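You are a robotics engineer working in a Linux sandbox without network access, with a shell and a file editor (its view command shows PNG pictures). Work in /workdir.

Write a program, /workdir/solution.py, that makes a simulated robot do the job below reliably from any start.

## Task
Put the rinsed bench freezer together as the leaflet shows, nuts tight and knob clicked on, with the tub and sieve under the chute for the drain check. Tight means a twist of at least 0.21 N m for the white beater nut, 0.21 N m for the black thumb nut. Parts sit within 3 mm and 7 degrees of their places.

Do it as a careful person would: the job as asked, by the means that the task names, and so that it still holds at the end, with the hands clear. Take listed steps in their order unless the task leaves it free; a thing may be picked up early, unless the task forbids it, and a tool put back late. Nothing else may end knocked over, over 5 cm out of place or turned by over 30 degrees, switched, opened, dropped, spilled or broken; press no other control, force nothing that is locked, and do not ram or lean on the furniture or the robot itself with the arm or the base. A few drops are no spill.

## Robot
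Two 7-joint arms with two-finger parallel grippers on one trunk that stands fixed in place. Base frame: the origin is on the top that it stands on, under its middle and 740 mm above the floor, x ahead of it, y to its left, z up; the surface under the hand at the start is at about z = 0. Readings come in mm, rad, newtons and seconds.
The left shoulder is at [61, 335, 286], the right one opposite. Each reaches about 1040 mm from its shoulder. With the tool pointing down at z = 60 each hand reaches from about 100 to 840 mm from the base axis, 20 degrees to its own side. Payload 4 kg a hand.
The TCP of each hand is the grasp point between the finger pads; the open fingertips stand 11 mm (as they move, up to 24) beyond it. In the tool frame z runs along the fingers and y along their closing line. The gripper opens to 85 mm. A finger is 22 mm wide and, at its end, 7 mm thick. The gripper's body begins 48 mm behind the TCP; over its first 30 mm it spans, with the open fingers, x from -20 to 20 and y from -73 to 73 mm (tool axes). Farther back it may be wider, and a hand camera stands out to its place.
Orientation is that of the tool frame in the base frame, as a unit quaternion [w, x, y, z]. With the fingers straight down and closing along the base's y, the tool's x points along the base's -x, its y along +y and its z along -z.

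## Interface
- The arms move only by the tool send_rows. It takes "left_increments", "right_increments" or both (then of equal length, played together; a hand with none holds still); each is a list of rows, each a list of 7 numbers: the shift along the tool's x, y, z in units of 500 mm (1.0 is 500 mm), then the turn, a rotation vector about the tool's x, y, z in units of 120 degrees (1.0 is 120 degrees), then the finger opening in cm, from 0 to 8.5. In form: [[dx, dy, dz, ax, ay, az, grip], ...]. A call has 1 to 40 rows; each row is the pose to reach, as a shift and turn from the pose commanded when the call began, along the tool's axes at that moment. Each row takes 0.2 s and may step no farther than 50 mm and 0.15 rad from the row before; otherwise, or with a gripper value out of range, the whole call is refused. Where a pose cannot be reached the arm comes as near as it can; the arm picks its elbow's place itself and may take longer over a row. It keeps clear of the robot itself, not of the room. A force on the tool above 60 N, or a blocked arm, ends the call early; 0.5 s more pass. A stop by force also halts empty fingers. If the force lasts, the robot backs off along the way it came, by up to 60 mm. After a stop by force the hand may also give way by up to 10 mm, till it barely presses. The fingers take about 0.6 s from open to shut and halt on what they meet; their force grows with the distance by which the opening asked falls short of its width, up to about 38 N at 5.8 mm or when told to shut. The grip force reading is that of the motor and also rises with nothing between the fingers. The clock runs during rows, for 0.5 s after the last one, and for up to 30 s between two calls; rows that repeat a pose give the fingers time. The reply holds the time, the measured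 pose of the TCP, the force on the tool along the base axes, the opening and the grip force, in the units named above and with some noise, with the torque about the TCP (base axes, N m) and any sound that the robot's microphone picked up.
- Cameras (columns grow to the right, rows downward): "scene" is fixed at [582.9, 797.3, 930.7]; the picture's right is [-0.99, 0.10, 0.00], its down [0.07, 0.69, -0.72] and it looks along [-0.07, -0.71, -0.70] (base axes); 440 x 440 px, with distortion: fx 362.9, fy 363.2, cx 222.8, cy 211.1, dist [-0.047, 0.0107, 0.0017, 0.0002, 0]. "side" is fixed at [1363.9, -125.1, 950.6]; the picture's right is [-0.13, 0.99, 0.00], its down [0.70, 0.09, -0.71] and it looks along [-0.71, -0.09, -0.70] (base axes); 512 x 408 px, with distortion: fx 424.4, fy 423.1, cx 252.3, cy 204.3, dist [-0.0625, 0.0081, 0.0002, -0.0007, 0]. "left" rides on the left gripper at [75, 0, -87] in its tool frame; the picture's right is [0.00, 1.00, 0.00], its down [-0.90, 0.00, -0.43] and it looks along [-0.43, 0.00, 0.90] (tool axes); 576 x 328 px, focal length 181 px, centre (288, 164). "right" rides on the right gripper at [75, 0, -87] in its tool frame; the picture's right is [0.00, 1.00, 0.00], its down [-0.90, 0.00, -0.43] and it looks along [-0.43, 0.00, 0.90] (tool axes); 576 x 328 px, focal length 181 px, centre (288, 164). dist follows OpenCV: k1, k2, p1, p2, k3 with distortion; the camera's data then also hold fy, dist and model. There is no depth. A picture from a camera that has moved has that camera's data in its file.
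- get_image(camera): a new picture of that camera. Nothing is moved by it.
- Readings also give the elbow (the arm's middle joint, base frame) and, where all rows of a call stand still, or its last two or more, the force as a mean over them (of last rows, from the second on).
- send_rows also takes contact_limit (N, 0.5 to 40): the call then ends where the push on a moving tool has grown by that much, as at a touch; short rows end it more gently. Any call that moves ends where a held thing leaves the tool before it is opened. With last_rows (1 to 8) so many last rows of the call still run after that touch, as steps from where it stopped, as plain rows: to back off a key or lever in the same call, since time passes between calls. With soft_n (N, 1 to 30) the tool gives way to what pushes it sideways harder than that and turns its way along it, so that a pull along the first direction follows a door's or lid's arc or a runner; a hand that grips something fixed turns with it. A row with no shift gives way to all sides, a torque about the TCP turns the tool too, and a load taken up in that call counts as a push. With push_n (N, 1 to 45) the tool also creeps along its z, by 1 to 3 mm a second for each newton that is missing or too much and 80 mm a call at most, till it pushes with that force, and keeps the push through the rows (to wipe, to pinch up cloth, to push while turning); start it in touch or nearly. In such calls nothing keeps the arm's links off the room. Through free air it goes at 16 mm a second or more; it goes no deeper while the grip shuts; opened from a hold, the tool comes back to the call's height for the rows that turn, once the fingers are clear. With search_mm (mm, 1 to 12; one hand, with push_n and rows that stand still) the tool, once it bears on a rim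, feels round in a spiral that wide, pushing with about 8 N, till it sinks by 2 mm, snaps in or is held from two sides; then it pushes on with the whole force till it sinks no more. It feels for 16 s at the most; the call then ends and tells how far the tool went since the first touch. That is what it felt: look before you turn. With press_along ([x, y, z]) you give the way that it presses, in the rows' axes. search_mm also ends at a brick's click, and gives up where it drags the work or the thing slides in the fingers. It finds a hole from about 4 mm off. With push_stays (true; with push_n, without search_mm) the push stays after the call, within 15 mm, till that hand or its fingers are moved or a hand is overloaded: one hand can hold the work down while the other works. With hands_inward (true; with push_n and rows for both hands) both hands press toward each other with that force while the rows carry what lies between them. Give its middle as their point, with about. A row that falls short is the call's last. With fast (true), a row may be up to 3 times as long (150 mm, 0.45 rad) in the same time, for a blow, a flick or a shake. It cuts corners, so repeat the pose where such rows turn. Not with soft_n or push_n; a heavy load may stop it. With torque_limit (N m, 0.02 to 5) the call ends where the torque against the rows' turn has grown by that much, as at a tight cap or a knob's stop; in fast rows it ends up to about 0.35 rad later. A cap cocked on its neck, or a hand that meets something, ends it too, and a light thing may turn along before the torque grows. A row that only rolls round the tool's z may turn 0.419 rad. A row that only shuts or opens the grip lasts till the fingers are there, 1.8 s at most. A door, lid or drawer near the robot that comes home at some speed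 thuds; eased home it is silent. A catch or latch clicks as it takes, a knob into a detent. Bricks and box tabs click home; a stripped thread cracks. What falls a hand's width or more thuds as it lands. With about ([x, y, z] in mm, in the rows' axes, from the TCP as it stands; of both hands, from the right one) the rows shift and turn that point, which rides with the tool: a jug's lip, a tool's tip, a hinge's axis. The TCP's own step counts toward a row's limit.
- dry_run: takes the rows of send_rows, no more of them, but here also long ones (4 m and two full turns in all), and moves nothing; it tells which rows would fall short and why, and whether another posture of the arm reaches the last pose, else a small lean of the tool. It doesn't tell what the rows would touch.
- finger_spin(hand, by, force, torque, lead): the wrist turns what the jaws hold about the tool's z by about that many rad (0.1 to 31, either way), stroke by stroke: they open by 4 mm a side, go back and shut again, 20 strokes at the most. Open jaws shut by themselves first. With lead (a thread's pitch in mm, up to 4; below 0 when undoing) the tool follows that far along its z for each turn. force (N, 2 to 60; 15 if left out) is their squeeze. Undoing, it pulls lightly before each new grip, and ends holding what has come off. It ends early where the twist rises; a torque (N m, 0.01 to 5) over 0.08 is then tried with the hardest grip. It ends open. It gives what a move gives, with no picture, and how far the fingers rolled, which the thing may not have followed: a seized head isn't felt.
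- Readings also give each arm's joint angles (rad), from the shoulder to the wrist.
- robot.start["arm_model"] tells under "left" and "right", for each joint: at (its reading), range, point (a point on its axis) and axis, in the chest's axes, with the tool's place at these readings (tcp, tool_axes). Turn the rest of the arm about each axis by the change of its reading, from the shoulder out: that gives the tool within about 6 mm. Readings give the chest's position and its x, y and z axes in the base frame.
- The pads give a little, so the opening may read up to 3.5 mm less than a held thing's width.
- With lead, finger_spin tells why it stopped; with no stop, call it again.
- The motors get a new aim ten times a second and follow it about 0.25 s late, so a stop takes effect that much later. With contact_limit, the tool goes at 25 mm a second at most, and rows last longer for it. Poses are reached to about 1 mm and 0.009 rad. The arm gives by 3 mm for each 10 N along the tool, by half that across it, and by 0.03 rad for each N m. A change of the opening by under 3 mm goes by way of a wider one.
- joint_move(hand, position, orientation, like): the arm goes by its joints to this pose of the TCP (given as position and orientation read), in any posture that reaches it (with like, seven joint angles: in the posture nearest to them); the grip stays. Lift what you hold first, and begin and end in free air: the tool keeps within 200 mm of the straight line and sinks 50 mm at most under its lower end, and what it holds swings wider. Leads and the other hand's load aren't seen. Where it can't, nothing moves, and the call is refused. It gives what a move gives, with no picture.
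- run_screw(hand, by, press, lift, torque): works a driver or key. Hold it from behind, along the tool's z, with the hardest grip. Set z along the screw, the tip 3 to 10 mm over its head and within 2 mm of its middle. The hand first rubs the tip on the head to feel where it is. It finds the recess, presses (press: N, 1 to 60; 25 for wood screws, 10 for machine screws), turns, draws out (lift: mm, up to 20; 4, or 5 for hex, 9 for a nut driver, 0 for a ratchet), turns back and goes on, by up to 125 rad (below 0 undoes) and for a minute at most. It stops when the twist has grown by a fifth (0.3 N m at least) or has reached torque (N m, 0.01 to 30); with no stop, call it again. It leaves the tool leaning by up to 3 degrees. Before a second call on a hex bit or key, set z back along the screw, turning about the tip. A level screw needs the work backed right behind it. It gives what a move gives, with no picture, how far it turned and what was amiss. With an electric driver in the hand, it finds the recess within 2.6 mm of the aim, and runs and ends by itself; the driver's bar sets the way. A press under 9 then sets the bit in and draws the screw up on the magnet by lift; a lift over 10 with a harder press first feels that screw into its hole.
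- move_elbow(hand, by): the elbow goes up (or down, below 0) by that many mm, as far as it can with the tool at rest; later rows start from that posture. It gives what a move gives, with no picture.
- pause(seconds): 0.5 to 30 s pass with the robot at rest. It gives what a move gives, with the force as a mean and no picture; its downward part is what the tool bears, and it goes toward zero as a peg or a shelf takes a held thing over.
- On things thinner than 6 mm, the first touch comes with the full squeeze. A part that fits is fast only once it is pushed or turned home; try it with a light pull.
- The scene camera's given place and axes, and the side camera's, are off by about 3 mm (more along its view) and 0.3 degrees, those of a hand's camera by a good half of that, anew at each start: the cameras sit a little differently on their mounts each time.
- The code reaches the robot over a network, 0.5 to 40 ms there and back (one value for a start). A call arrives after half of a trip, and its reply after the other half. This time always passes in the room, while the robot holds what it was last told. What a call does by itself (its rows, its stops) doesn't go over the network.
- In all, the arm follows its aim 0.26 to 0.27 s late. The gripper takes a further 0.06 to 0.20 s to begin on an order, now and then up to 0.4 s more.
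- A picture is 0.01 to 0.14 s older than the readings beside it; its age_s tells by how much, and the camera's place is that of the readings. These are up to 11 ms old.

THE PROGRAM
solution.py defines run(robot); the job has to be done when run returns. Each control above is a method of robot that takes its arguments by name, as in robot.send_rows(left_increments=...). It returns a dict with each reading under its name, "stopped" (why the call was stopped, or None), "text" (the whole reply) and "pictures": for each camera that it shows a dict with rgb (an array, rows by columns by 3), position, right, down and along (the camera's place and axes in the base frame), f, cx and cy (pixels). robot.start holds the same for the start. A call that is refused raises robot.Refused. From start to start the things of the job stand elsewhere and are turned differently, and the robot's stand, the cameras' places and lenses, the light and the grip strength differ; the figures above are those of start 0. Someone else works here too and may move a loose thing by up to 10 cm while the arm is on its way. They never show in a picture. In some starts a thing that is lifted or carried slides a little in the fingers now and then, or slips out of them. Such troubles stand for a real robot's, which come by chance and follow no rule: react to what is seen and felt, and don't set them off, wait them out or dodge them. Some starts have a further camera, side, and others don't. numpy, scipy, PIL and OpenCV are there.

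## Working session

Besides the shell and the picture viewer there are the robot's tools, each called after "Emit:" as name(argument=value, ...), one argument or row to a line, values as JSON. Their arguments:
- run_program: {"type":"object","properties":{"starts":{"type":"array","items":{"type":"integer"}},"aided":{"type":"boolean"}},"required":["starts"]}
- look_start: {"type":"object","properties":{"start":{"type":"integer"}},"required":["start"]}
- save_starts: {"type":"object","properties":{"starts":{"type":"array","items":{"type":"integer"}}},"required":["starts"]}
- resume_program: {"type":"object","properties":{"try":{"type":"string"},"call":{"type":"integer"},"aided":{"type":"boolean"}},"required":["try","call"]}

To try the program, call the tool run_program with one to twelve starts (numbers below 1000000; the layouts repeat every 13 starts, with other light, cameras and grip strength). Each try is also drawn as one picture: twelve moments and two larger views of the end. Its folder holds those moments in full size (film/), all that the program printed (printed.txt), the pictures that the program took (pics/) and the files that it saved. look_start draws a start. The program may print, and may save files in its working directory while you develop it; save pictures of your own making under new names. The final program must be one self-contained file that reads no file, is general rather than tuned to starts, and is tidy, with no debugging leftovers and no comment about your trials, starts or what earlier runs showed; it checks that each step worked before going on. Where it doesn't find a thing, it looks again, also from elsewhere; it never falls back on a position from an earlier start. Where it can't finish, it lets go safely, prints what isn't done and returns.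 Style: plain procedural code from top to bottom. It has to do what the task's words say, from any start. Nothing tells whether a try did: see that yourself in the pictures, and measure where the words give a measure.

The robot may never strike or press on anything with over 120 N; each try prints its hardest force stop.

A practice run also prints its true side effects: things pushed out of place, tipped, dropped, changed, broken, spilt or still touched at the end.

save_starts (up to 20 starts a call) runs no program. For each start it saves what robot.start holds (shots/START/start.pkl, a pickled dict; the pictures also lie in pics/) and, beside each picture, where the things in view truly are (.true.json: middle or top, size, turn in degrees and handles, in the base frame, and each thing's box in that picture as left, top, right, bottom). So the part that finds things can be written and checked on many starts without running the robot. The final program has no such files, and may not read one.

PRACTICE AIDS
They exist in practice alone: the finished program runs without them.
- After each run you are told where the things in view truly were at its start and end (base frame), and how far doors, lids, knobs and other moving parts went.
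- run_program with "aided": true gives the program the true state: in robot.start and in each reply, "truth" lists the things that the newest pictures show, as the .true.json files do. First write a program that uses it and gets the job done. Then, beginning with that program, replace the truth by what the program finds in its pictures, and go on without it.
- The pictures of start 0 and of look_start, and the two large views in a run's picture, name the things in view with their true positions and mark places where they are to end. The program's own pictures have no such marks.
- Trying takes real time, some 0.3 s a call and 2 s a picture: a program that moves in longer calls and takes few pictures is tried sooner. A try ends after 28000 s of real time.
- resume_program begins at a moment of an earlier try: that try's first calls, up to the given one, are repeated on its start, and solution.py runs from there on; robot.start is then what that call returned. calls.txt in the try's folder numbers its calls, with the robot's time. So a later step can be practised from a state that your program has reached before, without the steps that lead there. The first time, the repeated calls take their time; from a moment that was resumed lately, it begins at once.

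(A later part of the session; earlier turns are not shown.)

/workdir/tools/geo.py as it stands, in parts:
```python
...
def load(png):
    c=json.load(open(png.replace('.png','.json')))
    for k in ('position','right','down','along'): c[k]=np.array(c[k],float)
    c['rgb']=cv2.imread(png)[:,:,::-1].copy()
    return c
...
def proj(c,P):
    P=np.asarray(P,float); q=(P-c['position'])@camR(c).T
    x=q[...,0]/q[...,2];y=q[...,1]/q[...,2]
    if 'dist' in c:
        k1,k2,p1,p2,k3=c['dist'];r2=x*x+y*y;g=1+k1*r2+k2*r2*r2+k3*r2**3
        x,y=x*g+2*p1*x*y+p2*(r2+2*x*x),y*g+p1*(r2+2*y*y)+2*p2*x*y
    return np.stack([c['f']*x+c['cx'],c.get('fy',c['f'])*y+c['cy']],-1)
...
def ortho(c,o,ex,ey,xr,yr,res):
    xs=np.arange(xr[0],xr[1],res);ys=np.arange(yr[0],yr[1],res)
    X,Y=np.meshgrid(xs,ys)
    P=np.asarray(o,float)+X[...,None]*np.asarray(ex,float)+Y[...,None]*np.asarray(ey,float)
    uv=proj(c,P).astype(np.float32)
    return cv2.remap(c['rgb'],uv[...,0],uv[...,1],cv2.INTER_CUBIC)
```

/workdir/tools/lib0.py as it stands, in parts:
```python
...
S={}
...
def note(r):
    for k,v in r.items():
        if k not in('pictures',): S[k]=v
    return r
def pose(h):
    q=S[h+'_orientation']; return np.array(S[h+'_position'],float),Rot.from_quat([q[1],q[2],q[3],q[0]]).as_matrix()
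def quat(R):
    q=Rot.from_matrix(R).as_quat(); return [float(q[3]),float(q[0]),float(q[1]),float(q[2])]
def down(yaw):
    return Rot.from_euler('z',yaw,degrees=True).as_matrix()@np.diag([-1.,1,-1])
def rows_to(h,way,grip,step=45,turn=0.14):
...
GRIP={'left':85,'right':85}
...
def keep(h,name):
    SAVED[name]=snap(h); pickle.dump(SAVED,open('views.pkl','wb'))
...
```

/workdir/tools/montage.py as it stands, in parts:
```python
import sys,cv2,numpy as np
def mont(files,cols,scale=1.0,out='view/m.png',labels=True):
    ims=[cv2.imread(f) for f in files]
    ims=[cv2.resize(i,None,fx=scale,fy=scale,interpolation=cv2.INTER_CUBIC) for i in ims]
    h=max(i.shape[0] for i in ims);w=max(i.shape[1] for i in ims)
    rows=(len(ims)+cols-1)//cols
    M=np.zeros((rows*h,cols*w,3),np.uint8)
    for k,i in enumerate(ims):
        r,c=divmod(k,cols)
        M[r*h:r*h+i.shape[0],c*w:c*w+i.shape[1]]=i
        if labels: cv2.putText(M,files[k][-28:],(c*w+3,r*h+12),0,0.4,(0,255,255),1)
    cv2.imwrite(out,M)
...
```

```bash
cd /workdir; cp runs/004_start0/views.pkl v004.pkl; cat >> tools/geo.py <<'E'
def grid(ims,cols,scale=1,out='view/m.png',names=None):
    ims=[cv2.resize(np.ascontiguousarray(i),None,fx=scale,fy=scale,interpolation=cv2.INTER_CUBIC) for i in ims]
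    h=max(i.shape[0] for i in ims);w=max(i.shape[1] for i in ims)
    rows=(len(ims)+cols-1)//cols
    M=np.zeros((rows*h,cols*w,3),np.uint8)
    for k,i in enumerate(ims):
        r,c=divmod(k,cols)
        if i.ndim==2: i=np.dstack([i]*3)
        M[r*h:r*h+i.shape[0],c*w:c*w+i.shape[1]]=i
        if names: cv2.putText(M,str(names[k]),(c*w+3,r*h+14),0,0.5,(255,255,0),1)
    cv2.imwrite(out,M[:,:,::-1])
def rz(a):
    a=np.radians(a);return np.array([[np.cos(a),-np.sin(a),0],[np.sin(a),np.cos(a),0],[0,0,1]])
E
cat > /tmp/a.py <<'E'
import sys;sys.path.insert(0,'tools')
from geo import *
V=pickle.load(open('v004.pkl','rb'))
n=['top1','top7','front2','front7','front9','front10']
grid([V[k]['rgb'][:260,70:506] for k in n],2,2,names=n)
A=np.array([706.8,-731.2,0]);B=np.array([427.5,-414.8,0]);TOP=[602.7,-826,268]
unit=lambda v:v/np.linalg.norm(v)
ex=unit(B-A);up=unit(np.array(TOP)-A);up=unit(up-ex*(up@ex))
ims=[]
for u,v,w in [(210,270,(-50,50,0,185)),(350,270,(-20,80,0,185)),(320,75,(-50,50,-20,80)),(150,75,(-40,60,-20,80))]:
    ims.append(ortho(V[f'leaf{u}_{v}'],A+up*v+ex*u,ex,-up,w[:2],w[2:],0.2))
grid([ims[0],ims[1],np.vstack(ims[2:])],3,out='view/m2.png')
E
python3 /tmp/a.py
```

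```text
(no output)
```

View /workdir/view/m.png

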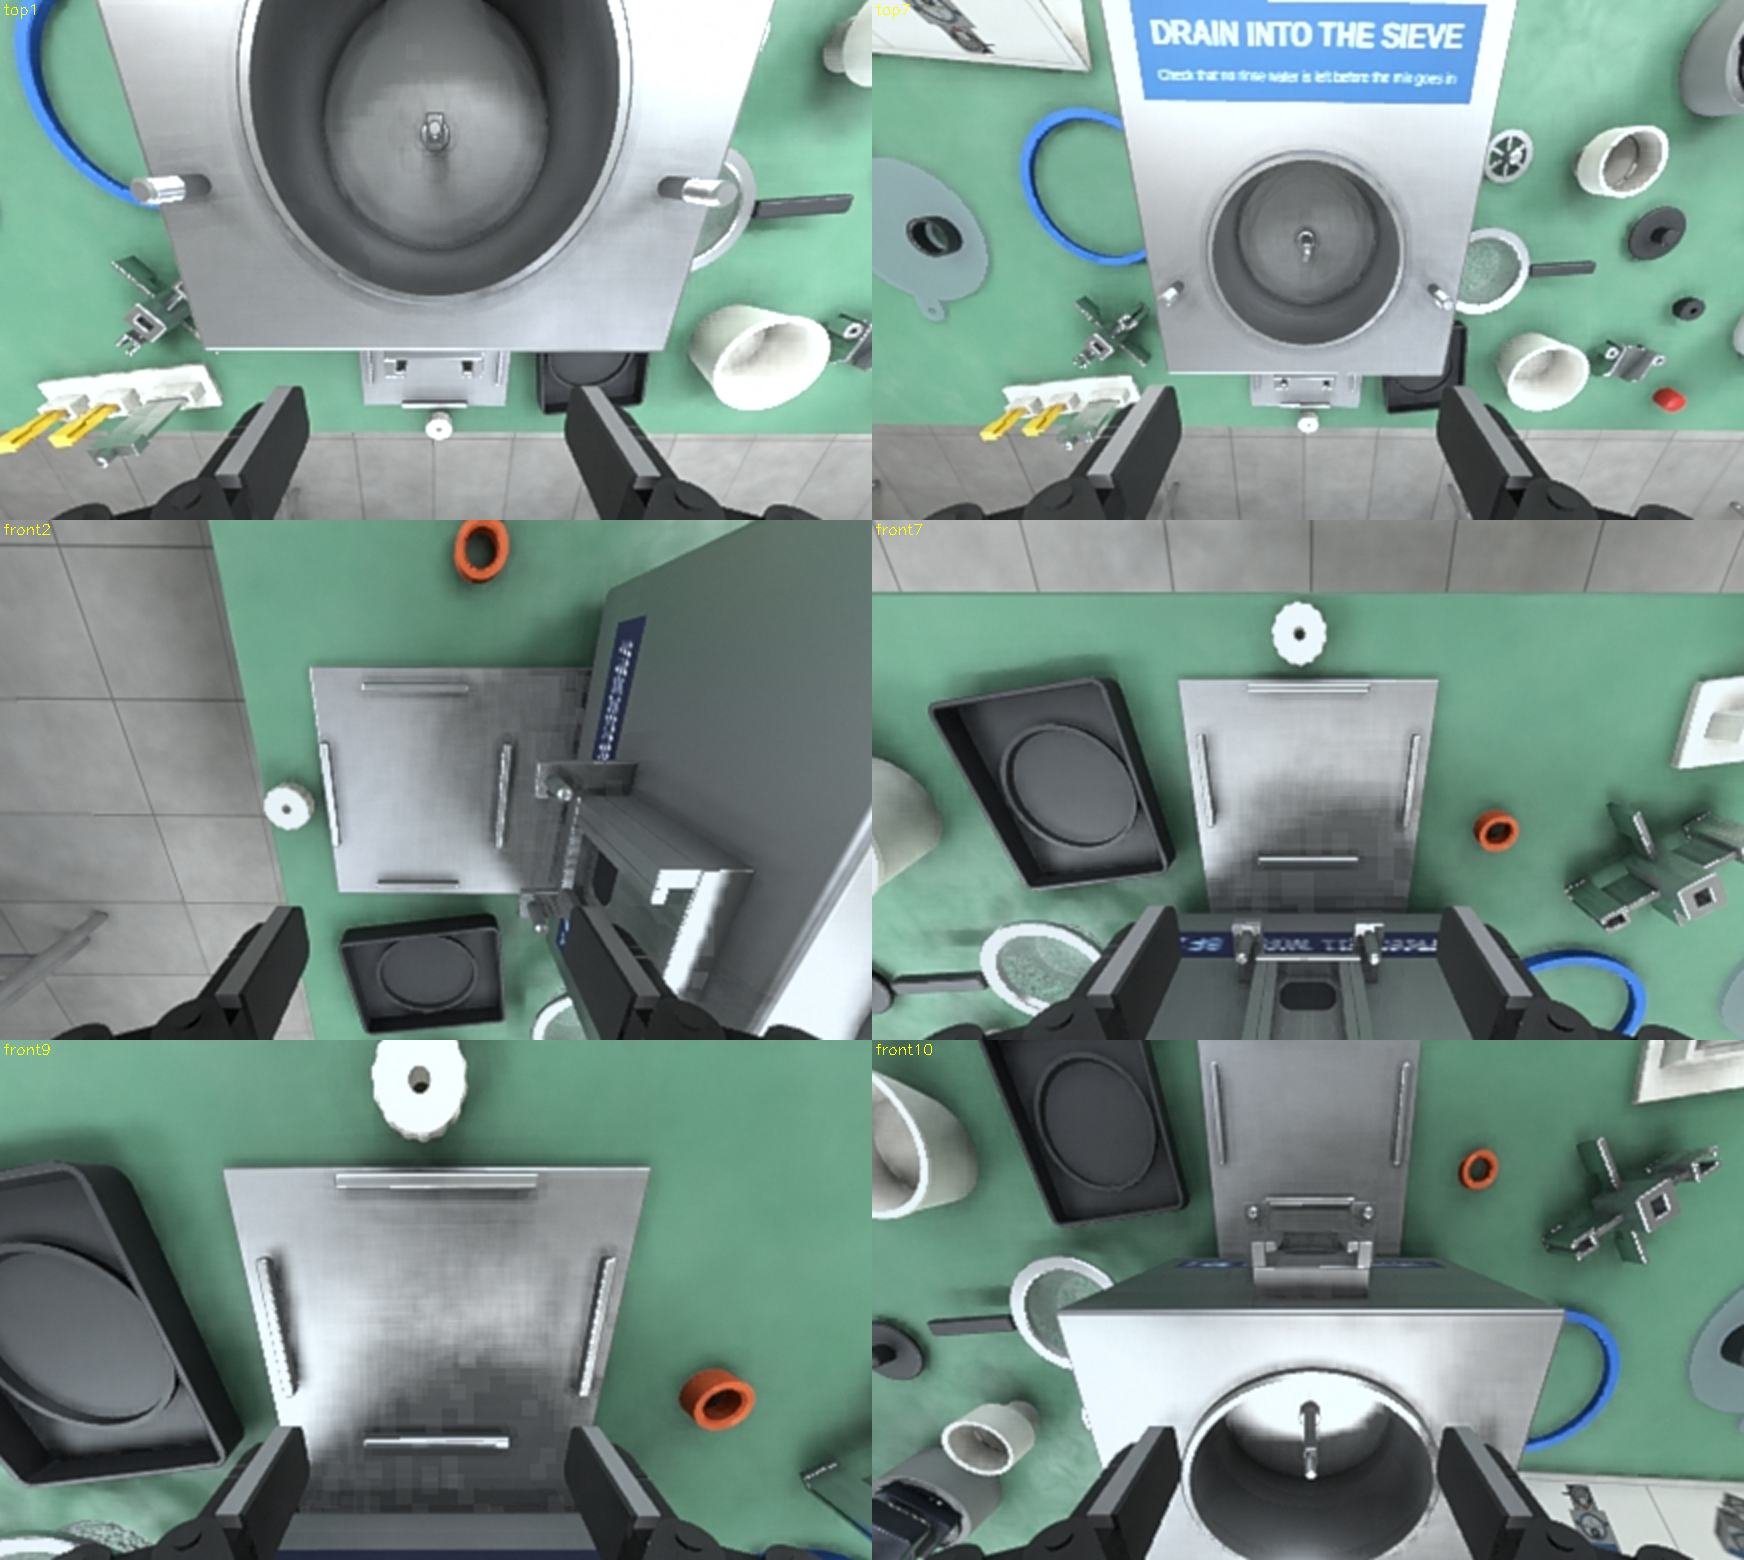

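View /workdir/view/m2.png

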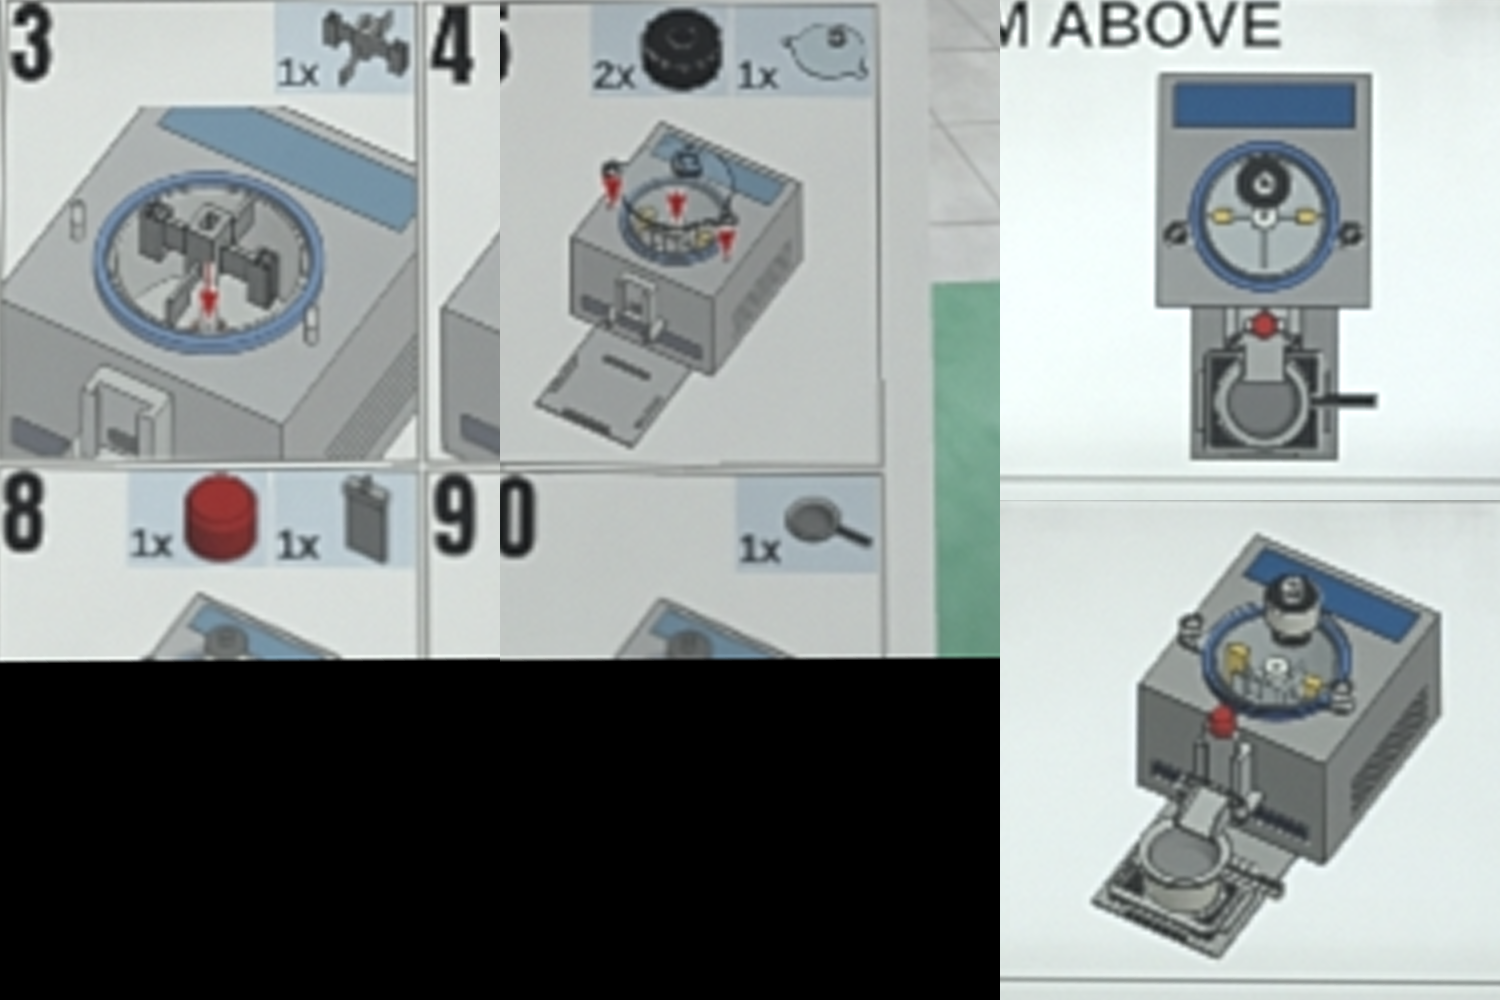

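```bash
cd /workdir; cat >> tools/lib0.py <<'E'
BASE={'left':np.array([60,330.]),'right':np.array([60,-330.])}
def fk(h,q):
    m=S['arm_model'][h];R=np.eye(3);t=np.zeros(3);ax=[];pt=[]
    for a,p,d in zip(m['axis'],m['point'],np.array(q)-m['at']):
        a=unit(a);p=np.array(p);ax.append(R@a);pt.append(R@p+t)
        Q=Rot.from_rotvec(a*d).as_matrix();t=R@(p-Q@p)+t;R=R@Q
    c=np.array(S['chest position'])
    return R@m['tcp']+t+c,R@np.array(m['tool_axes']).T,np.array(ax),np.array(pt)+c
def heading(h,P): d=np.asarray(P)[:2]-BASE[h];return np.degrees(np.arctan2(d[1],d[0]))
def yaw_of(R): return np.degrees(np.arctan2(-R[0,1],R[1,1]))
def ik(h,P,R):
    s=1 if h=='right' else -1;hd=heading(h,P)
    q=np.array([s*np.radians(hd),0.6,0,1.4,0,1.1,s*np.radians((yaw_of(R)-hd)%360-180)]);q0=q.copy()
    for i in range(100):
        p,Q,ax,pt=fk(h,q)
        e=np.r_[(P-p)/300,Rot.from_matrix(R@Q.T).as_rotvec()]
        J=np.r_[np.cross(ax,p-pt).T/300,ax.T];J[:,2]=0
        dq=J.T@np.linalg.solve(J@J.T+1e-3*np.eye(6),e);q+=dq*min(1,0.3/np.abs(dq).max())
        if np.abs(dq).max()<1e-5:break
    return q,np.linalg.norm(e)
def jm(h,P,R):
    P=np.array(P,float);q,e=ik(h,P,R)
    try:
        r=note(S['robot'].joint_move(hand=h,position=[float(x) for x in P],orientation=quat(R),like=[float(x) for x in q]));print('jm',np.round(P),q.round(2),e.round(4),S[h+'_joint angles'],r['stopped'],S['time_s']);return True
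    except S['robot'].Refused as e: print('refused',e);return False
def travel(h,P,R,grip=None):
    # straight line; yaw goes the way round that the last joint allows
    if grip is not None: GRIP[h]=grip
    p,Q=pose(h);P=np.array(P,float)
    s=1 if h=='right' else -1
    a0=(yaw_of(Q)-heading(h,p))%360
    j7=np.degrees(s*S[h+'_joint angles'][6])+180
    a0+=360*round((j7-a0)/360)
    a0+=heading(h,p);a1=(yaw_of(R)-heading(h,P))%360+heading(h,P)
    L0=down(yaw_of(Q)).T@Q;L1=down(yaw_of(R)).T@R;rv=Rot.from_matrix(L0.T@L1).as_rotvec()
    n=int(max(np.linalg.norm(P-p)/42,(abs(np.radians(a1-a0))+np.linalg.norm(rv))/0.135))+1
    way=[(p+(P-p)*i/n,down(a0+(a1-a0)*i/n)@L0@Rot.from_rotvec(rv*i/n).as_matrix()) for i in range(1,n+1)]
    for k in range(0,n,20):
        r=note(S['robot'].send_rows(**{h+'_increments':rows_to(h,way[k:k+20],GRIP[h],49,0.149)}))
    p,Q=pose(h)
    print('tr',h,np.round(P),round(yaw_of(R)),'err',np.round(p-P,1),round(np.degrees(Rot.from_matrix(Q.T@R).magnitude()),2),r['stopped'],S[h+'_joint angles'],S['time_s'],[l for l in r['text'].split('\n') if not l.startswith(('left_','right_','chest','time_s','right joints','left joints'))])
    return r
E
cat > ex3.py <<'E'
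def run(robot):
    S['robot']=robot;note(robot.start)
    T=[(t['name'],np.array(t['centre']),t['foot_top_z'][1],t['yaw']) for t in robot.start['truth']]
    print([t[0] for t in T])
    jm('left',[100,620,350],down(270));jm('right',[450,-520,350],down(180))
    def study(h,name,c,top,yaw,angs,dz=22):
        p,Q=pose(h);travel(h,[p[0],p[1],260],Q)
        hd=heading(h,c)
        k0=round((hd+180-yaw)/90);y0=yaw+90*k0
        travel(h,[c[0],c[1],260],down(y0))
        for a in angs:
            y=y0+a
            if a==0:
                travel(h,np.array([c[0],c[1],top+dz])+rz(y)@[50,0,0],down(y));keep(h,f'{name}_top')
            travel(h,[c[0],c[1],top+dz],down(y));keep(h,f'{name}_{a}')
    for name,c,top,yaw in T:
        if name in('small beater','outlet gate','scraper','barrel lid','shaft seal','white beater nut'):
            study('right',name+str(int(-c[1])),c,top,yaw,[-90,0,90] if name not in('shaft seal','white beater nut') else [0],22 if name!='scraper' else 35)
    p,Q=pose('right');travel('right',[p[0],p[1],350],Q);travel('right',[450,-600,400],down(180))
    for name,c,top,yaw in T:
        if name in('feed hopper','finger guard','hopper cover','outlet chute','drain tub','drip pan','small sieve','black thumb nut'):
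            study('left',name,c,top,yaw,[-90,0,90] if name in('outlet chute',) else [0],25 if name not in('drip pan','small sieve') else 70)
E
cat tools/lib0.py ex3.py > solution.py
```

```text
(no output)
```

Emit:
run_program(
  starts=[7],
  aided=true,
)

```text
start 7: the program ran to its end; ended at 169 s after 118 calls; force stops 0; side effects: none; picture: runs/005_start7/film.png
truly, at the start (base frame, mm): shaft seal middle [611.0, -371.0, 6.0], turned 7.0 degrees; lid gasket middle [313.0, -439.0, 5.0], turned 115.0 degrees; small beater middle [490.0, -466.0, 26.0], turned 151.0 degrees; scraper middle [589.0, -625.0, 41.0], turned 83.0 degrees; scraper middle [596.0, -572.0, 41.0], turned 83.0 degrees; barrel lid middle [383.0, -685.0, 12.0], turned 20.0 degrees; feed hopper middle [236.0, 12.0, 29.0], turned -137.0 degrees; finger guard middle [267.0, 187.0, 11.0], turned -34.0 degrees; hopper cover middle [405.0, 219.0, 13.0], turned 166.0 degrees; outlet gate middle [604.0, -509.0, 58.0], turned 83.0 degrees; drip pan middle [560.0, -69.0, 10.0], turned 83.0 degrees; drain tub middle [580.0, 75.0, 27.0], turned 61.0 degrees; small sieve middle [364.0, -52.0, 18.0], turned 73.0 degrees; outlet chute middle [371.0, 101.0, 14.0], turned 121.0 degrees; white beater nut middle [608.0, -430.0, 9.0], turned -30.0 degrees; black thumb nut middle [608.0, 207.0, 9.0], turned -106.0 degrees
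truly, at the end (base frame, mm): shaft seal middle [611.0, -371.0, 6.0], turned 7.0 degrees; lid gasket middle [313.0, -439.0, 5.0], turned 115.0 degrees; small beater middle [490.0, -466.0, 26.0], turned 151.0 degrees; scraper middle [589.0, -625.0, 41.0], turned 83.0 degrees; scraper middle [596.0, -572.0, 41.0], turned 83.0 degrees; barrel lid middle [383.0, -685.0, 12.0], turned 20.0 degrees; feed hopper middle [236.0, 12.0, 29.0], turned -137.0 degrees; finger guard middle [267.0, 187.0, 11.0], turned -34.0 degrees; hopper cover middle [405.0, 219.0, 13.0], turned 166.0 degrees; outlet gate middle [604.0, -509.0, 58.0], turned 83.0 degrees; drip pan middle [560.0, -69.0, 10.0], turned 83.0 degrees; drain tub middle [580.0, 75.0, 27.0], turned 61.0 degrees; small sieve middle [364.0, -52.0, 18.0], turned 73.0 degrees; outlet chute middle [371.0, 101.0, 14.0], turned 121.0 degrees; white beater nut middle [608.0, -430.0, 9.0], turned -30.0 degrees; black thumb nut middle [608.0, 207.0, 9.0], turned -106.0 degrees
one [-2.232, -1.031, -1.948, 0.613, -0.965, 1.817, -0.206] 132.9 []
tr left [510. -63.  90.] 173 err [1.3 0.2 0.6] 0.36 None [-1.991, -1.134, -1.972, 1.183, -1.009, 1.396, 0.014] 134.4 []
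tr left [560. -69.  90.] 173 err [ 0.   0.2 -0.9] 0.47 None [-2.126, -1.196, -1.995, 0.951, -1.019, 1.48, -0.052] 135.4 []
tr left [560. -69. 260.] 173 err [-0.8 -0.8  1.3] 0.2 None [-2.236, -1.03, -1.946, 0.595, -0.969, 1.827, -0.216] 137.7 []
tr left [580.  75. 260.] 151 err [ 1.  -0.3 -0.1] 0.34 None [-2.299, -0.876, -2.023, 0.986, -0.763, 1.642, 0.518] 139.8 []
tr left [536.  99.  78.] 151 err [ 0.   0.3 -1.2] 0.31 None [-2.19, -0.998, -2.091, 1.494, -0.906, 1.187, 0.754] 141.5 []
tr left [580.  75.  78.] 151 err [ 0.3 -0.4  0.7] 0.25 None [-2.257, -1.07, -2.103, 1.276, -0.906, 1.281, 0.66] 142.5 []
tr left [580.  75. 260.] 151 err [-1.8  1.3  0.8] 0.23 None [-2.292, -0.871, -2.016, 1.0, -0.764, 1.641, 0.525] 144.2 []
tr left [364. -52. 260.] 163 err [0.7 0.5 0.3] 0.32 None [-1.632, -0.75, -1.852, 1.382, -0.716, 1.522, 0.019] 146.6 []
tr left [316. -37. 106.] 163 err [-0.4 -3.1  0. ] 0.27 None [-1.536, -0.881, -1.96, 1.765, -0.902, 1.148, 0.169] 148.7 []
tr left [364. -52. 106.] 163 err [-0.1  1.2 -0.9] 0.34 None [-1.658, -0.932, -1.986, 1.628, -0.906, 1.208, 0.178] 149.7 []
tr left [364. -51. 260.] 163 err [-0.8  0.2  2.4] 0.49 None [-1.625, -0.74, -1.854, 1.389, -0.709, 1.517, 0.021] 151.0 []
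tr left [371. 101. 260.] 121 err [ 0.1 -0.2 -2. ] 0.14 None [-1.716, -0.456, -1.923, 1.726, -0.447, 1.278, 0.92] 152.9 []
tr left [371. 101.  53.] 31 err [-0.8  0.6  0. ] 0.48 None [-2.192, -0.639, -2.616, 2.032, -0.534, 0.613, 2.538] 155.9 []
tr left [345. 144.  53.] 121 err [0.1 0.6 0.8] 0.51 None [-1.993, -0.7, -2.224, 2.175, -0.908, 0.719, 1.429] 158.9 []
tr left [371. 101.  53.] 121 err [ 0.2 -0.7 -0.4] 0.4 None [-1.95, -0.768, -2.231, 2.023, -0.869, 0.798, 1.279] 159.8 []
tr left [371. 101.  53.] -149 err [ 0.4  0.5 -0.6] 0.4 None [-1.801, -0.955, -1.915, 2.023, -1.089, 1.044, -0.106] 162.8 []
tr left [371. 102. 260.] -149 err [0.2 1.1 0.6] 0.27 None [-1.623, -0.663, -1.583, 1.723, -0.67, 1.443, -0.407] 164.3 []
tr left [608. 207. 260.] 164 err [ 0.2  0.4 -2.1] 0.53 None [-2.513, -0.824, -2.077, 1.073, -0.693, 1.588, 0.524] 166.4 []
tr left [560. 221.  43.] 164 err [-0.2 -1.1  0.8] 0.4 None [-2.443, -0.983, -2.197, 1.593, -0.895, 1.04, 0.796] 168.1 []
tr left [608. 207.  43.] 164 err [ 1.1  0.7 -1.2] 0.42 None [-2.503, -1.066, -2.199, 1.37, -0.883, 1.155, 0.693] 169.1 []
```

```bash
cd /workdir; cp runs/005_start7/views.pkl v005.pkl; head -40 runs/005_start7/printed.txt | cut -c1-200; cat > /tmp/a.py <<'E'
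import sys;sys.path.insert(0,'tools')
from geo import *
V=pickle.load(open('v005.pkl','rb'))
print(list(V))
n=[k for k in V if k.startswith(('small beater','outlet gate','scraper572'))]
grid([V[k]['rgb'][45:245,188:388] for k in n],4,2.4,names=n)
n=[k for k in V if not k.startswith(('small beater','outlet gate','scraper','barrel lid','small sieve','drip'))]
grid([V[k]['rgb'][45:245,188:388] for k in n],6,1.6,names=n,out='view/m2.png')
E
python3 /tmp/a.py
```

```text
['shaft seal', 'lid gasket', 'small beater', 'scraper', 'scraper', 'barrel lid', 'feed hopper', 'finger guard', 'hopper cover', 'outlet gate', 'drip pan', 'drain tub', 'small sieve', 'outlet chute', '
jm [100. 620. 350.] [-1.44 -0.04  0.    1.76 -0.    1.42 -0.13] 0.0 [-1.354, -0.047, 0.082, 1.766, 0.002, 1.422, -0.133] None 8.3
jm [ 450. -520.  350.] [-0.46  0.29  0.    1.37 -0.    1.48  0.46] 0.0 [-0.428, 0.288, 0.038, 1.377, -0.01, 1.473, 0.464] None 15.4
tr right [ 450. -520.  260.] 180 err [ 0.   0.2 -0.7] 0.11 None [-0.428, 0.339, 0.037, 1.602, -0.012, 1.199, 0.466] 16.6 []
tr right [ 611. -371.  260.] -173 err [-1.3  0.3  1.9] 0.16 None [-0.094, 0.614, -0.033, 1.143, 0.019, 1.384, 0.188] 18.5 []
tr right [ 561. -377.   34.] -173 err [ 1.1 -1.3 -0.8] 0.2 None [-0.131, 0.796, -0.051, 1.635, 0.054, 0.714, 0.178] 20.2 []
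tr right [ 611. -371.   34.] -173 err [-0.7  1.   0.1] 0.28 None [-0.101, 0.873, -0.047, 1.443, 0.047, 0.831, 0.164] 21.2 []
tr right [ 610. -370.  260.] -173 err [-0.4  0.2  0. ] 0.23 None [-0.105, 0.618, -0.056, 1.145, 0.031, 1.381, 0.176] 23.7 []
tr right [ 490. -466.  260.] 151 err [-0.5  1.5 -0.2] 0.26 None [-0.229, 0.372, 0.108, 1.55, -0.038, 1.216, -0.164] 26.0 []
tr right [ 490. -466.   74.] 61 err [ 0.1 -1.1  0.7] 0.55 None [-0.019, 0.658, 0.433, 1.824, -0.382, 0.74, -1.429] 28.9 []
tr right [ 446. -442.   74.] 151 err [ 0.2  1.1 -0.1] 0.33 None [-0.291, 0.559, -0.007, 1.979, 0.0, 0.6, -0.218] 32.0 []
tr right [ 490. -466.   74.] 151 err [-0.2 -1.  -0.5] 0.29 None [-0.319, 0.635, -0.005, 1.81, -0.002, 0.698, -0.187] 32.9 []
tr right [ 490. -466.   74.] -119 err [0.2 0.8 0. ] 0.27 None [-0.597, 0.688, -0.442, 1.799, 0.417, 0.747, 0.997] 35.9 []
tr right [ 490. -465.  260.] -119 err [-0.2  0.   1. ] 0.26 None [-0.679, 0.436, -0.553, 1.525, 0.237, 1.248, 1.154] 37.4 []
tr right [ 589. -625.  260.] 173 err [-0.5 -0.9  0.1] 0.16 None [-0.6, 0.784, -0.227, 0.855, 0.157, 1.52, 0.309] 40.5 []
tr right [ 589. -625.  110.] 83 err [ 0.9 -1.  -0.8] 0.6 None [-0.44, 0.878, 0.147, 1.143, -0.122, 1.131, -1.115] 43.4 []
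tr right [ 539. -619.  110.] 173 err [-1.  -0.5  0.1] 0.54 None [-0.688, 0.789, -0.26, 1.361, 0.22, 1.014, 0.267] 47.1 []
tr right [ 589. -625.  110.] 173 err [-0.6  0.6 -1.1] 0.43 None [-0.627, 0.894, -0.248, 1.14, 0.213, 1.136, 0.258] 48.2 []
tr right [ 589. -625.  110.] -97 err [0.9 0.2 0.6] 0.25 None [-0.78, 0.958, -0.609, 1.129, 0.525, 1.199, 1.637] 51.2 []
tr right [ 590. -625.  260.] -97 err [-0.8 -0.6  1. ] 0.23 None [-0.752, 0.843, -0.665, 0.85, 0.476, 1.564, 1.712] 52.5 []
tr right [ 596. -572.  260.] 173 err [ 0.  -1.  -1.1] 0.0 None [-0.579, 0.744, -0.354, 0.956, 0.239, 1.475, 0.168] 55.4 []
tr right [ 596. -572.  110.] 83 err [1.3 1.2 0.6] 0.13 None [-0.415, 0.834, 0.017, 1.229, -0.016, 1.08, -1.26] 58.5 []
tr right [ 546. -566.  110.] 173 err [-1.3 -0.4  0. ] 0.43 None [-0.67, 0.771, -0.382, 1.438, 0.318, 0.991, 0.094] 61.4 []
tr right [ 596. -572.  110.] 173 err [0.5 1.3 0.2] 0.35 None [-0.604, 0.873, -0.367, 1.213, 0.309, 1.115, 0.099] 62.3 []
tr right [ 596. -572.  110.] -97 err [-0.3 -1.6 -1.4] 0.29 None [-0.759, 0.953, -0.719, 1.218, 0.621, 1.183, 1.475] 65.3 []
tr right [ 596. -574.  260.] -97 err [-0.1 -2.2  1.2] 0.36 None [-0.735, 0.827, -0.782, 0.939, 0.543, 1.548, 1.574] 66.6 []
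tr right [ 383. -685.  260.] 110 err [ 0.   1.7 -0.7] 0.34 None [-0.976, 0.452, -0.218, 1.442, 0.096, 1.255, -0.469] 71.1 []
tr right [ 383. -685.   46.] 20 err [-1.6 -0.8 -0.6] 0.63 None [-0.719, 0.737, 0.182, 1.726, -0.182, 0.7, -1.805] 74.0 []
tr right [ 366. -638.   46.] 110 err [ 0.3 -0.3  0.6] 0.54 None [-0.958, 0.682, -0.244, 1.883, 0.271, 0.606, -0.67] 77.0 []
tr right [ 383. -685.   46.] 110 err [0.  0.3 0.2] 0.12 None [-0.993, 0.75, -0.244, 1.717, 0.255, 0.705, -0.607] 77.9 []
tr right [ 383. -685.   46.] -160 err [ 0.1  0.3 -0.5] 0.3 None [-1.234, 0.853, -0.658, 1.707, 0.681, 0.827, 0.607] 80.9 []
tr right [ 383. -685.  260.] -160 err [-1.2  0.1  1.4] 0.43 None [-1.342, 0.579, -0.864, 1.424, 0.445, 1.335, 0.803] 82.6 []
tr right [ 604. -509.  260.] 173 err [-0.3 -0.8 -2.3] 0.28 None [-0.609, 0.757, -0.656, 1.03, 0.433, 1.48, -0.066] 85.3 []
tr right [ 604. -509.  130.] 83 err [-0.6  0.7  0.9] 0.18 None [-0.461, 0.794, -0.272, 1.278, 0.22, 1.098, -1.531] 89.0 []
tr right [ 554. -503.  130.] 173 err [ 0.1  0.2 -0.5] 0.35 None [-0.716, 0.785, -0.679, 1.47, 0.529, 1.073, -0.19] 92.0 []
tr right [ 604. -509.  130.] 173 err [0.8 0.1 0.6] 0.28 None [-0.635, 0.878, -0.649, 1.255, 0.525, 1.18, -0.157] 92.9 []
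tr right [ 604. -509.  130.] -97 err [0.  0.  0.9] 0.61 None [-0.766, 0.988, -0.988, 1.269, 0.813, 1.283, 1.232] 95.8 []
tr right [ 604. -509.  260.] -97 err [ 0.3  0.1 -1.4] 0.3 None [-0.728, 0.867, -1.045, 1.03, 0.721, 1.571, 1.335] 98.0 []
tr right [ 608. -430.  260.] 150 err [0.2 0.2 0.7] 0.19 None [-0.482, 0.712, -0.637, 1.1, 0.4, 1.447, -0.602] 101.5 []
tr right [ 565. -405.   40.] 150 err [ 0.2 -1.  -0.2] 0.31 None [-0.454, 0.867, -0.517, 1.597, 0.545, 0.826, -0.808] 103.2 []
['shaft seal371_top', 'shaft seal371_0', 'small beater466_-90', 'small beater466_top', 'small beater466_0', 'small beater466_90', 'scraper625_-90', 'scraper625_top', 'scraper625_0', 'scraper625_90', 'scraper572_-90', 'scraper572_top', 'scraper572_0', 'scraper572_90', 'barrel lid685_-90', 'barrel lid685_top', 'barrel lid685_0', 'barrel lid685_90', 'outlet gate509_-90', 'outlet gate509_top', 'outlet gate509_0', 'outlet gate509_90', 'white beater nut430_top', 'white beater nut430_0', 'feed hopper_top', 'feed hopper_0', 'finger guard_top', 'finger guard_0', 'hopper cover_top', 'hopper cover_0', 'drip pan_top', 'drip pan_0', 'drain tub_top', 'drain tub_0', 'small sieve_top', 'small sieve_0', 'outlet chute_-90', 'outlet chute_top', 'outlet chute_0', 'outlet chute_90', 'black thumb nut_top', 'black thumb nut_0']
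```

View /workdir/view/m.png

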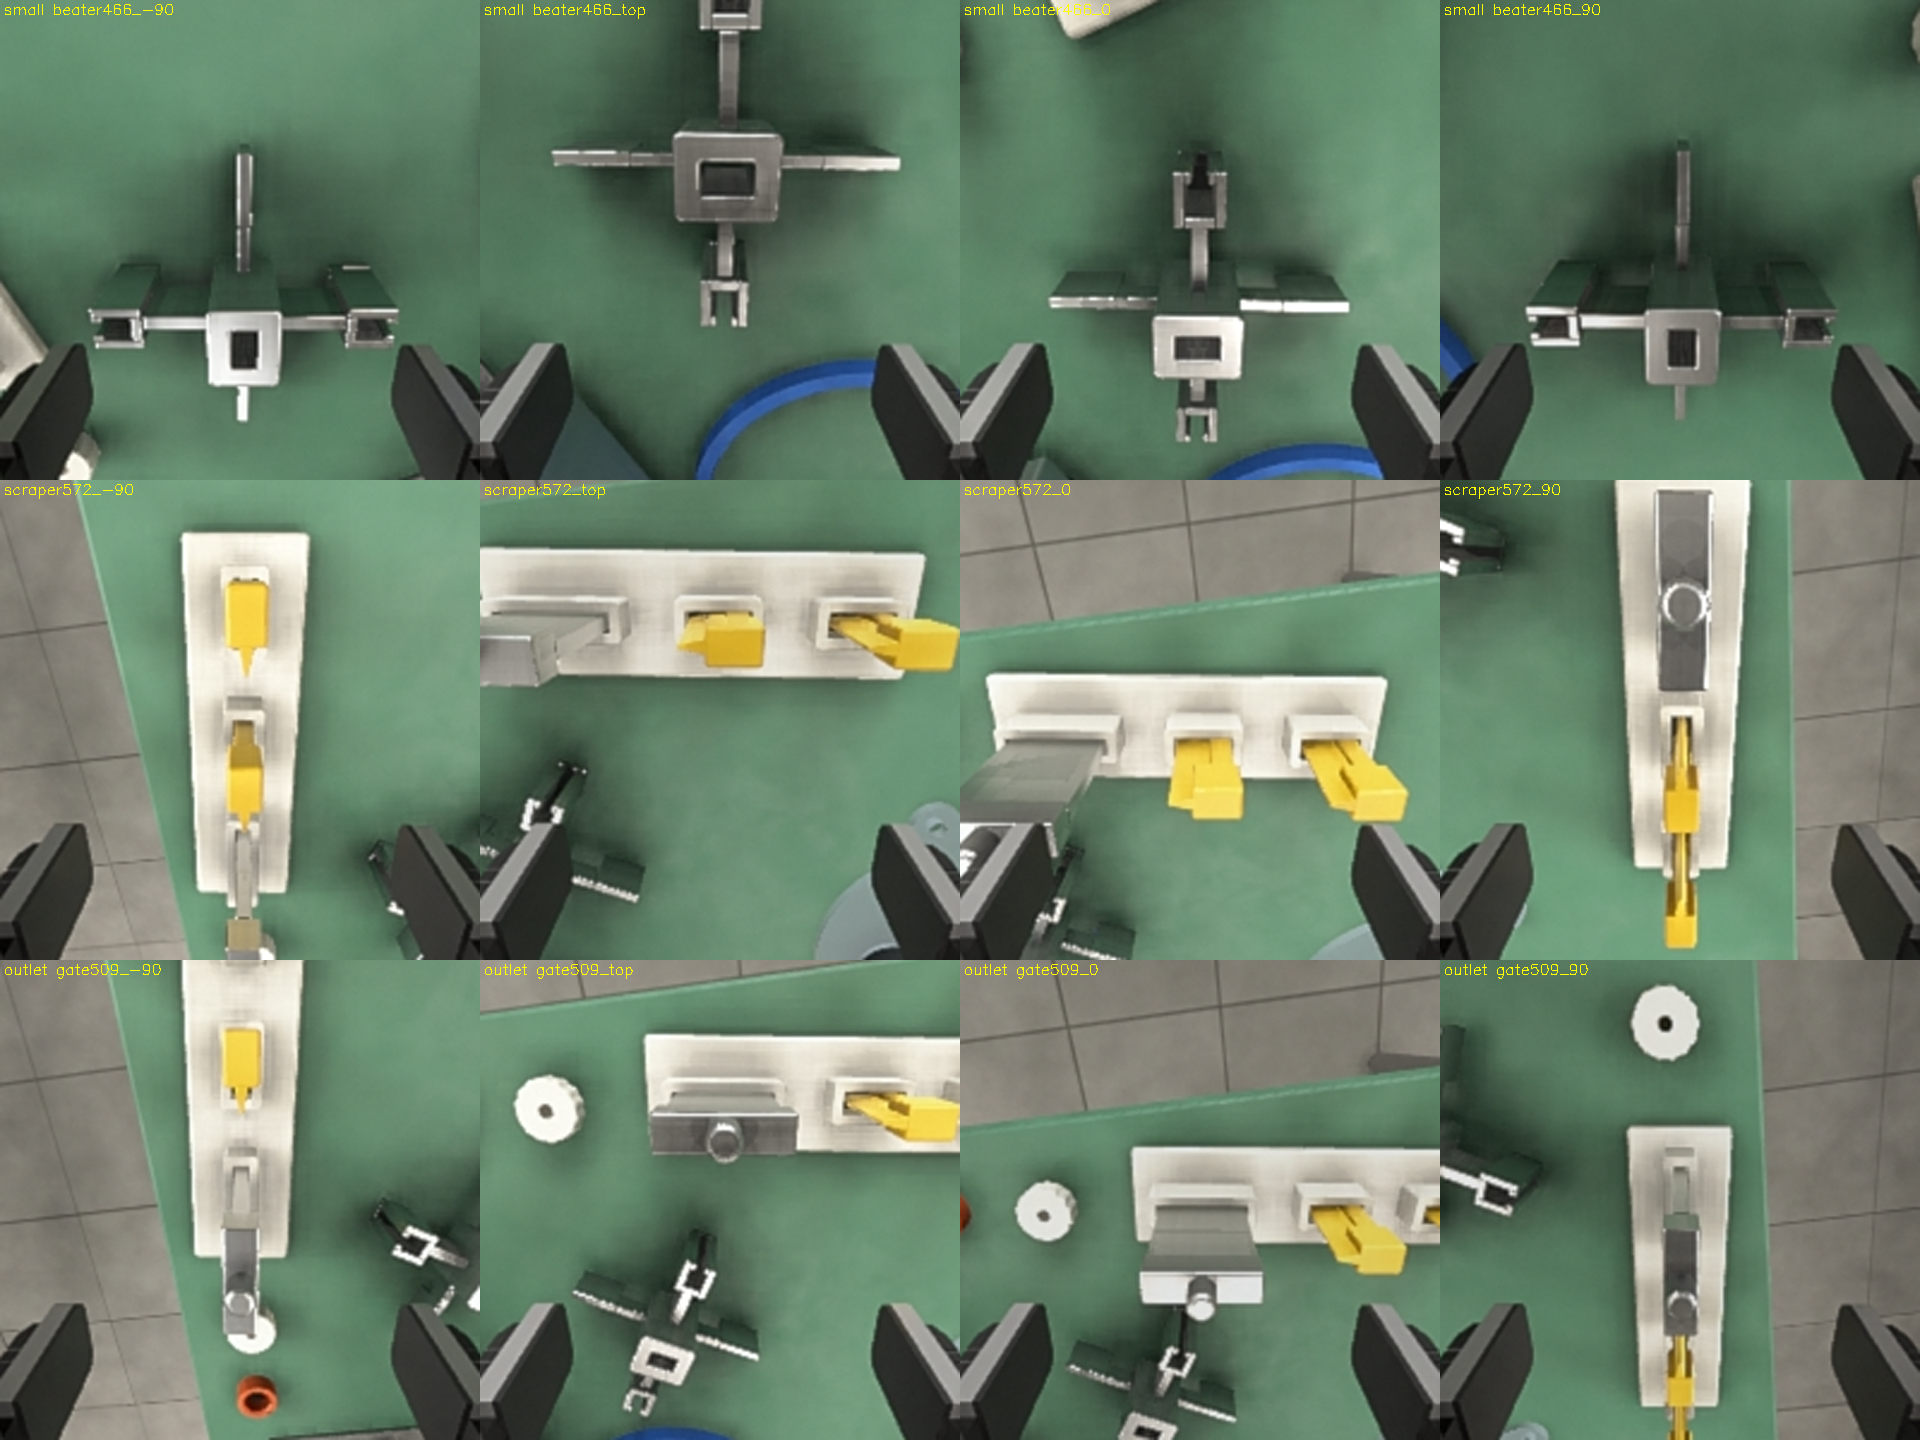

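View /workdir/view/m2.png

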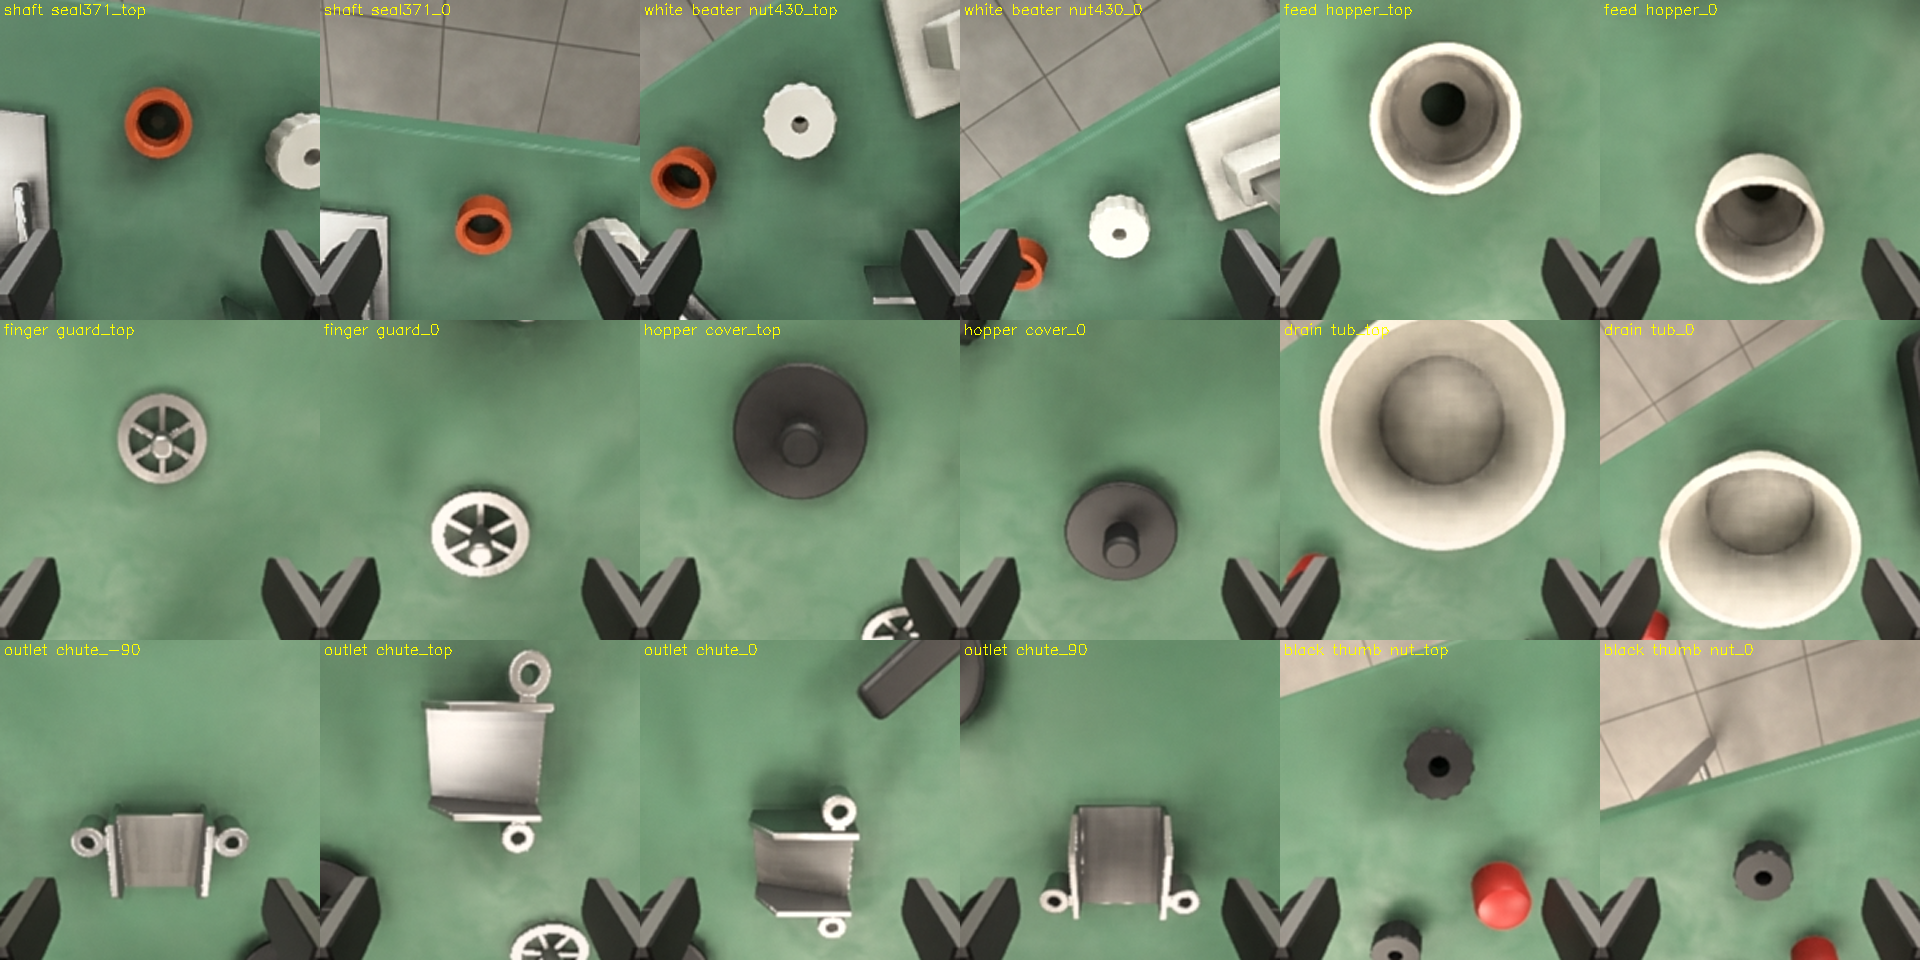

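```bash
cd /workdir; cat > /tmp/a.py <<'E'
import sys;sys.path.insert(0,'tools')
from geo import *
V=pickle.load(open('v004.pkl','rb'))
O=np.array([398.,-166,0]);F=rz(44.7)
def crop(k,p,r,s):
    u,v=proj(V[k],O+F@np.array(p,float)).astype(int)
    im=cv2.getRectSubPix(V[k]['rgb'],(2*r,2*r),(float(u),float(v)))
    im=(255*(im/255.)**0.7).astype(np.uint8)
    return cv2.resize(im,(s,s),interpolation=cv2.INTER_CUBIC)
L=[('top0',(0,0,135),40),('top4',(0,0,135),40),('top5',(0,0,135),40),('top6',(0,0,135),40),
('top0',(15,90,185),30),('top1',(15,90,185),30),('front10',(105,0,130),45),('front0',(105,0,130),50),
('front2',(105,0,105),65),('front4',(105,0,75),75),('front7',(105,0,100),60),('front8',(105,0,80),70)]
grid([crop(k,p,r,470) for k,p,r in L],4,names=[l[0] for l in L])
E
python3 /tmp/a.py
```

```text
(no output)
```

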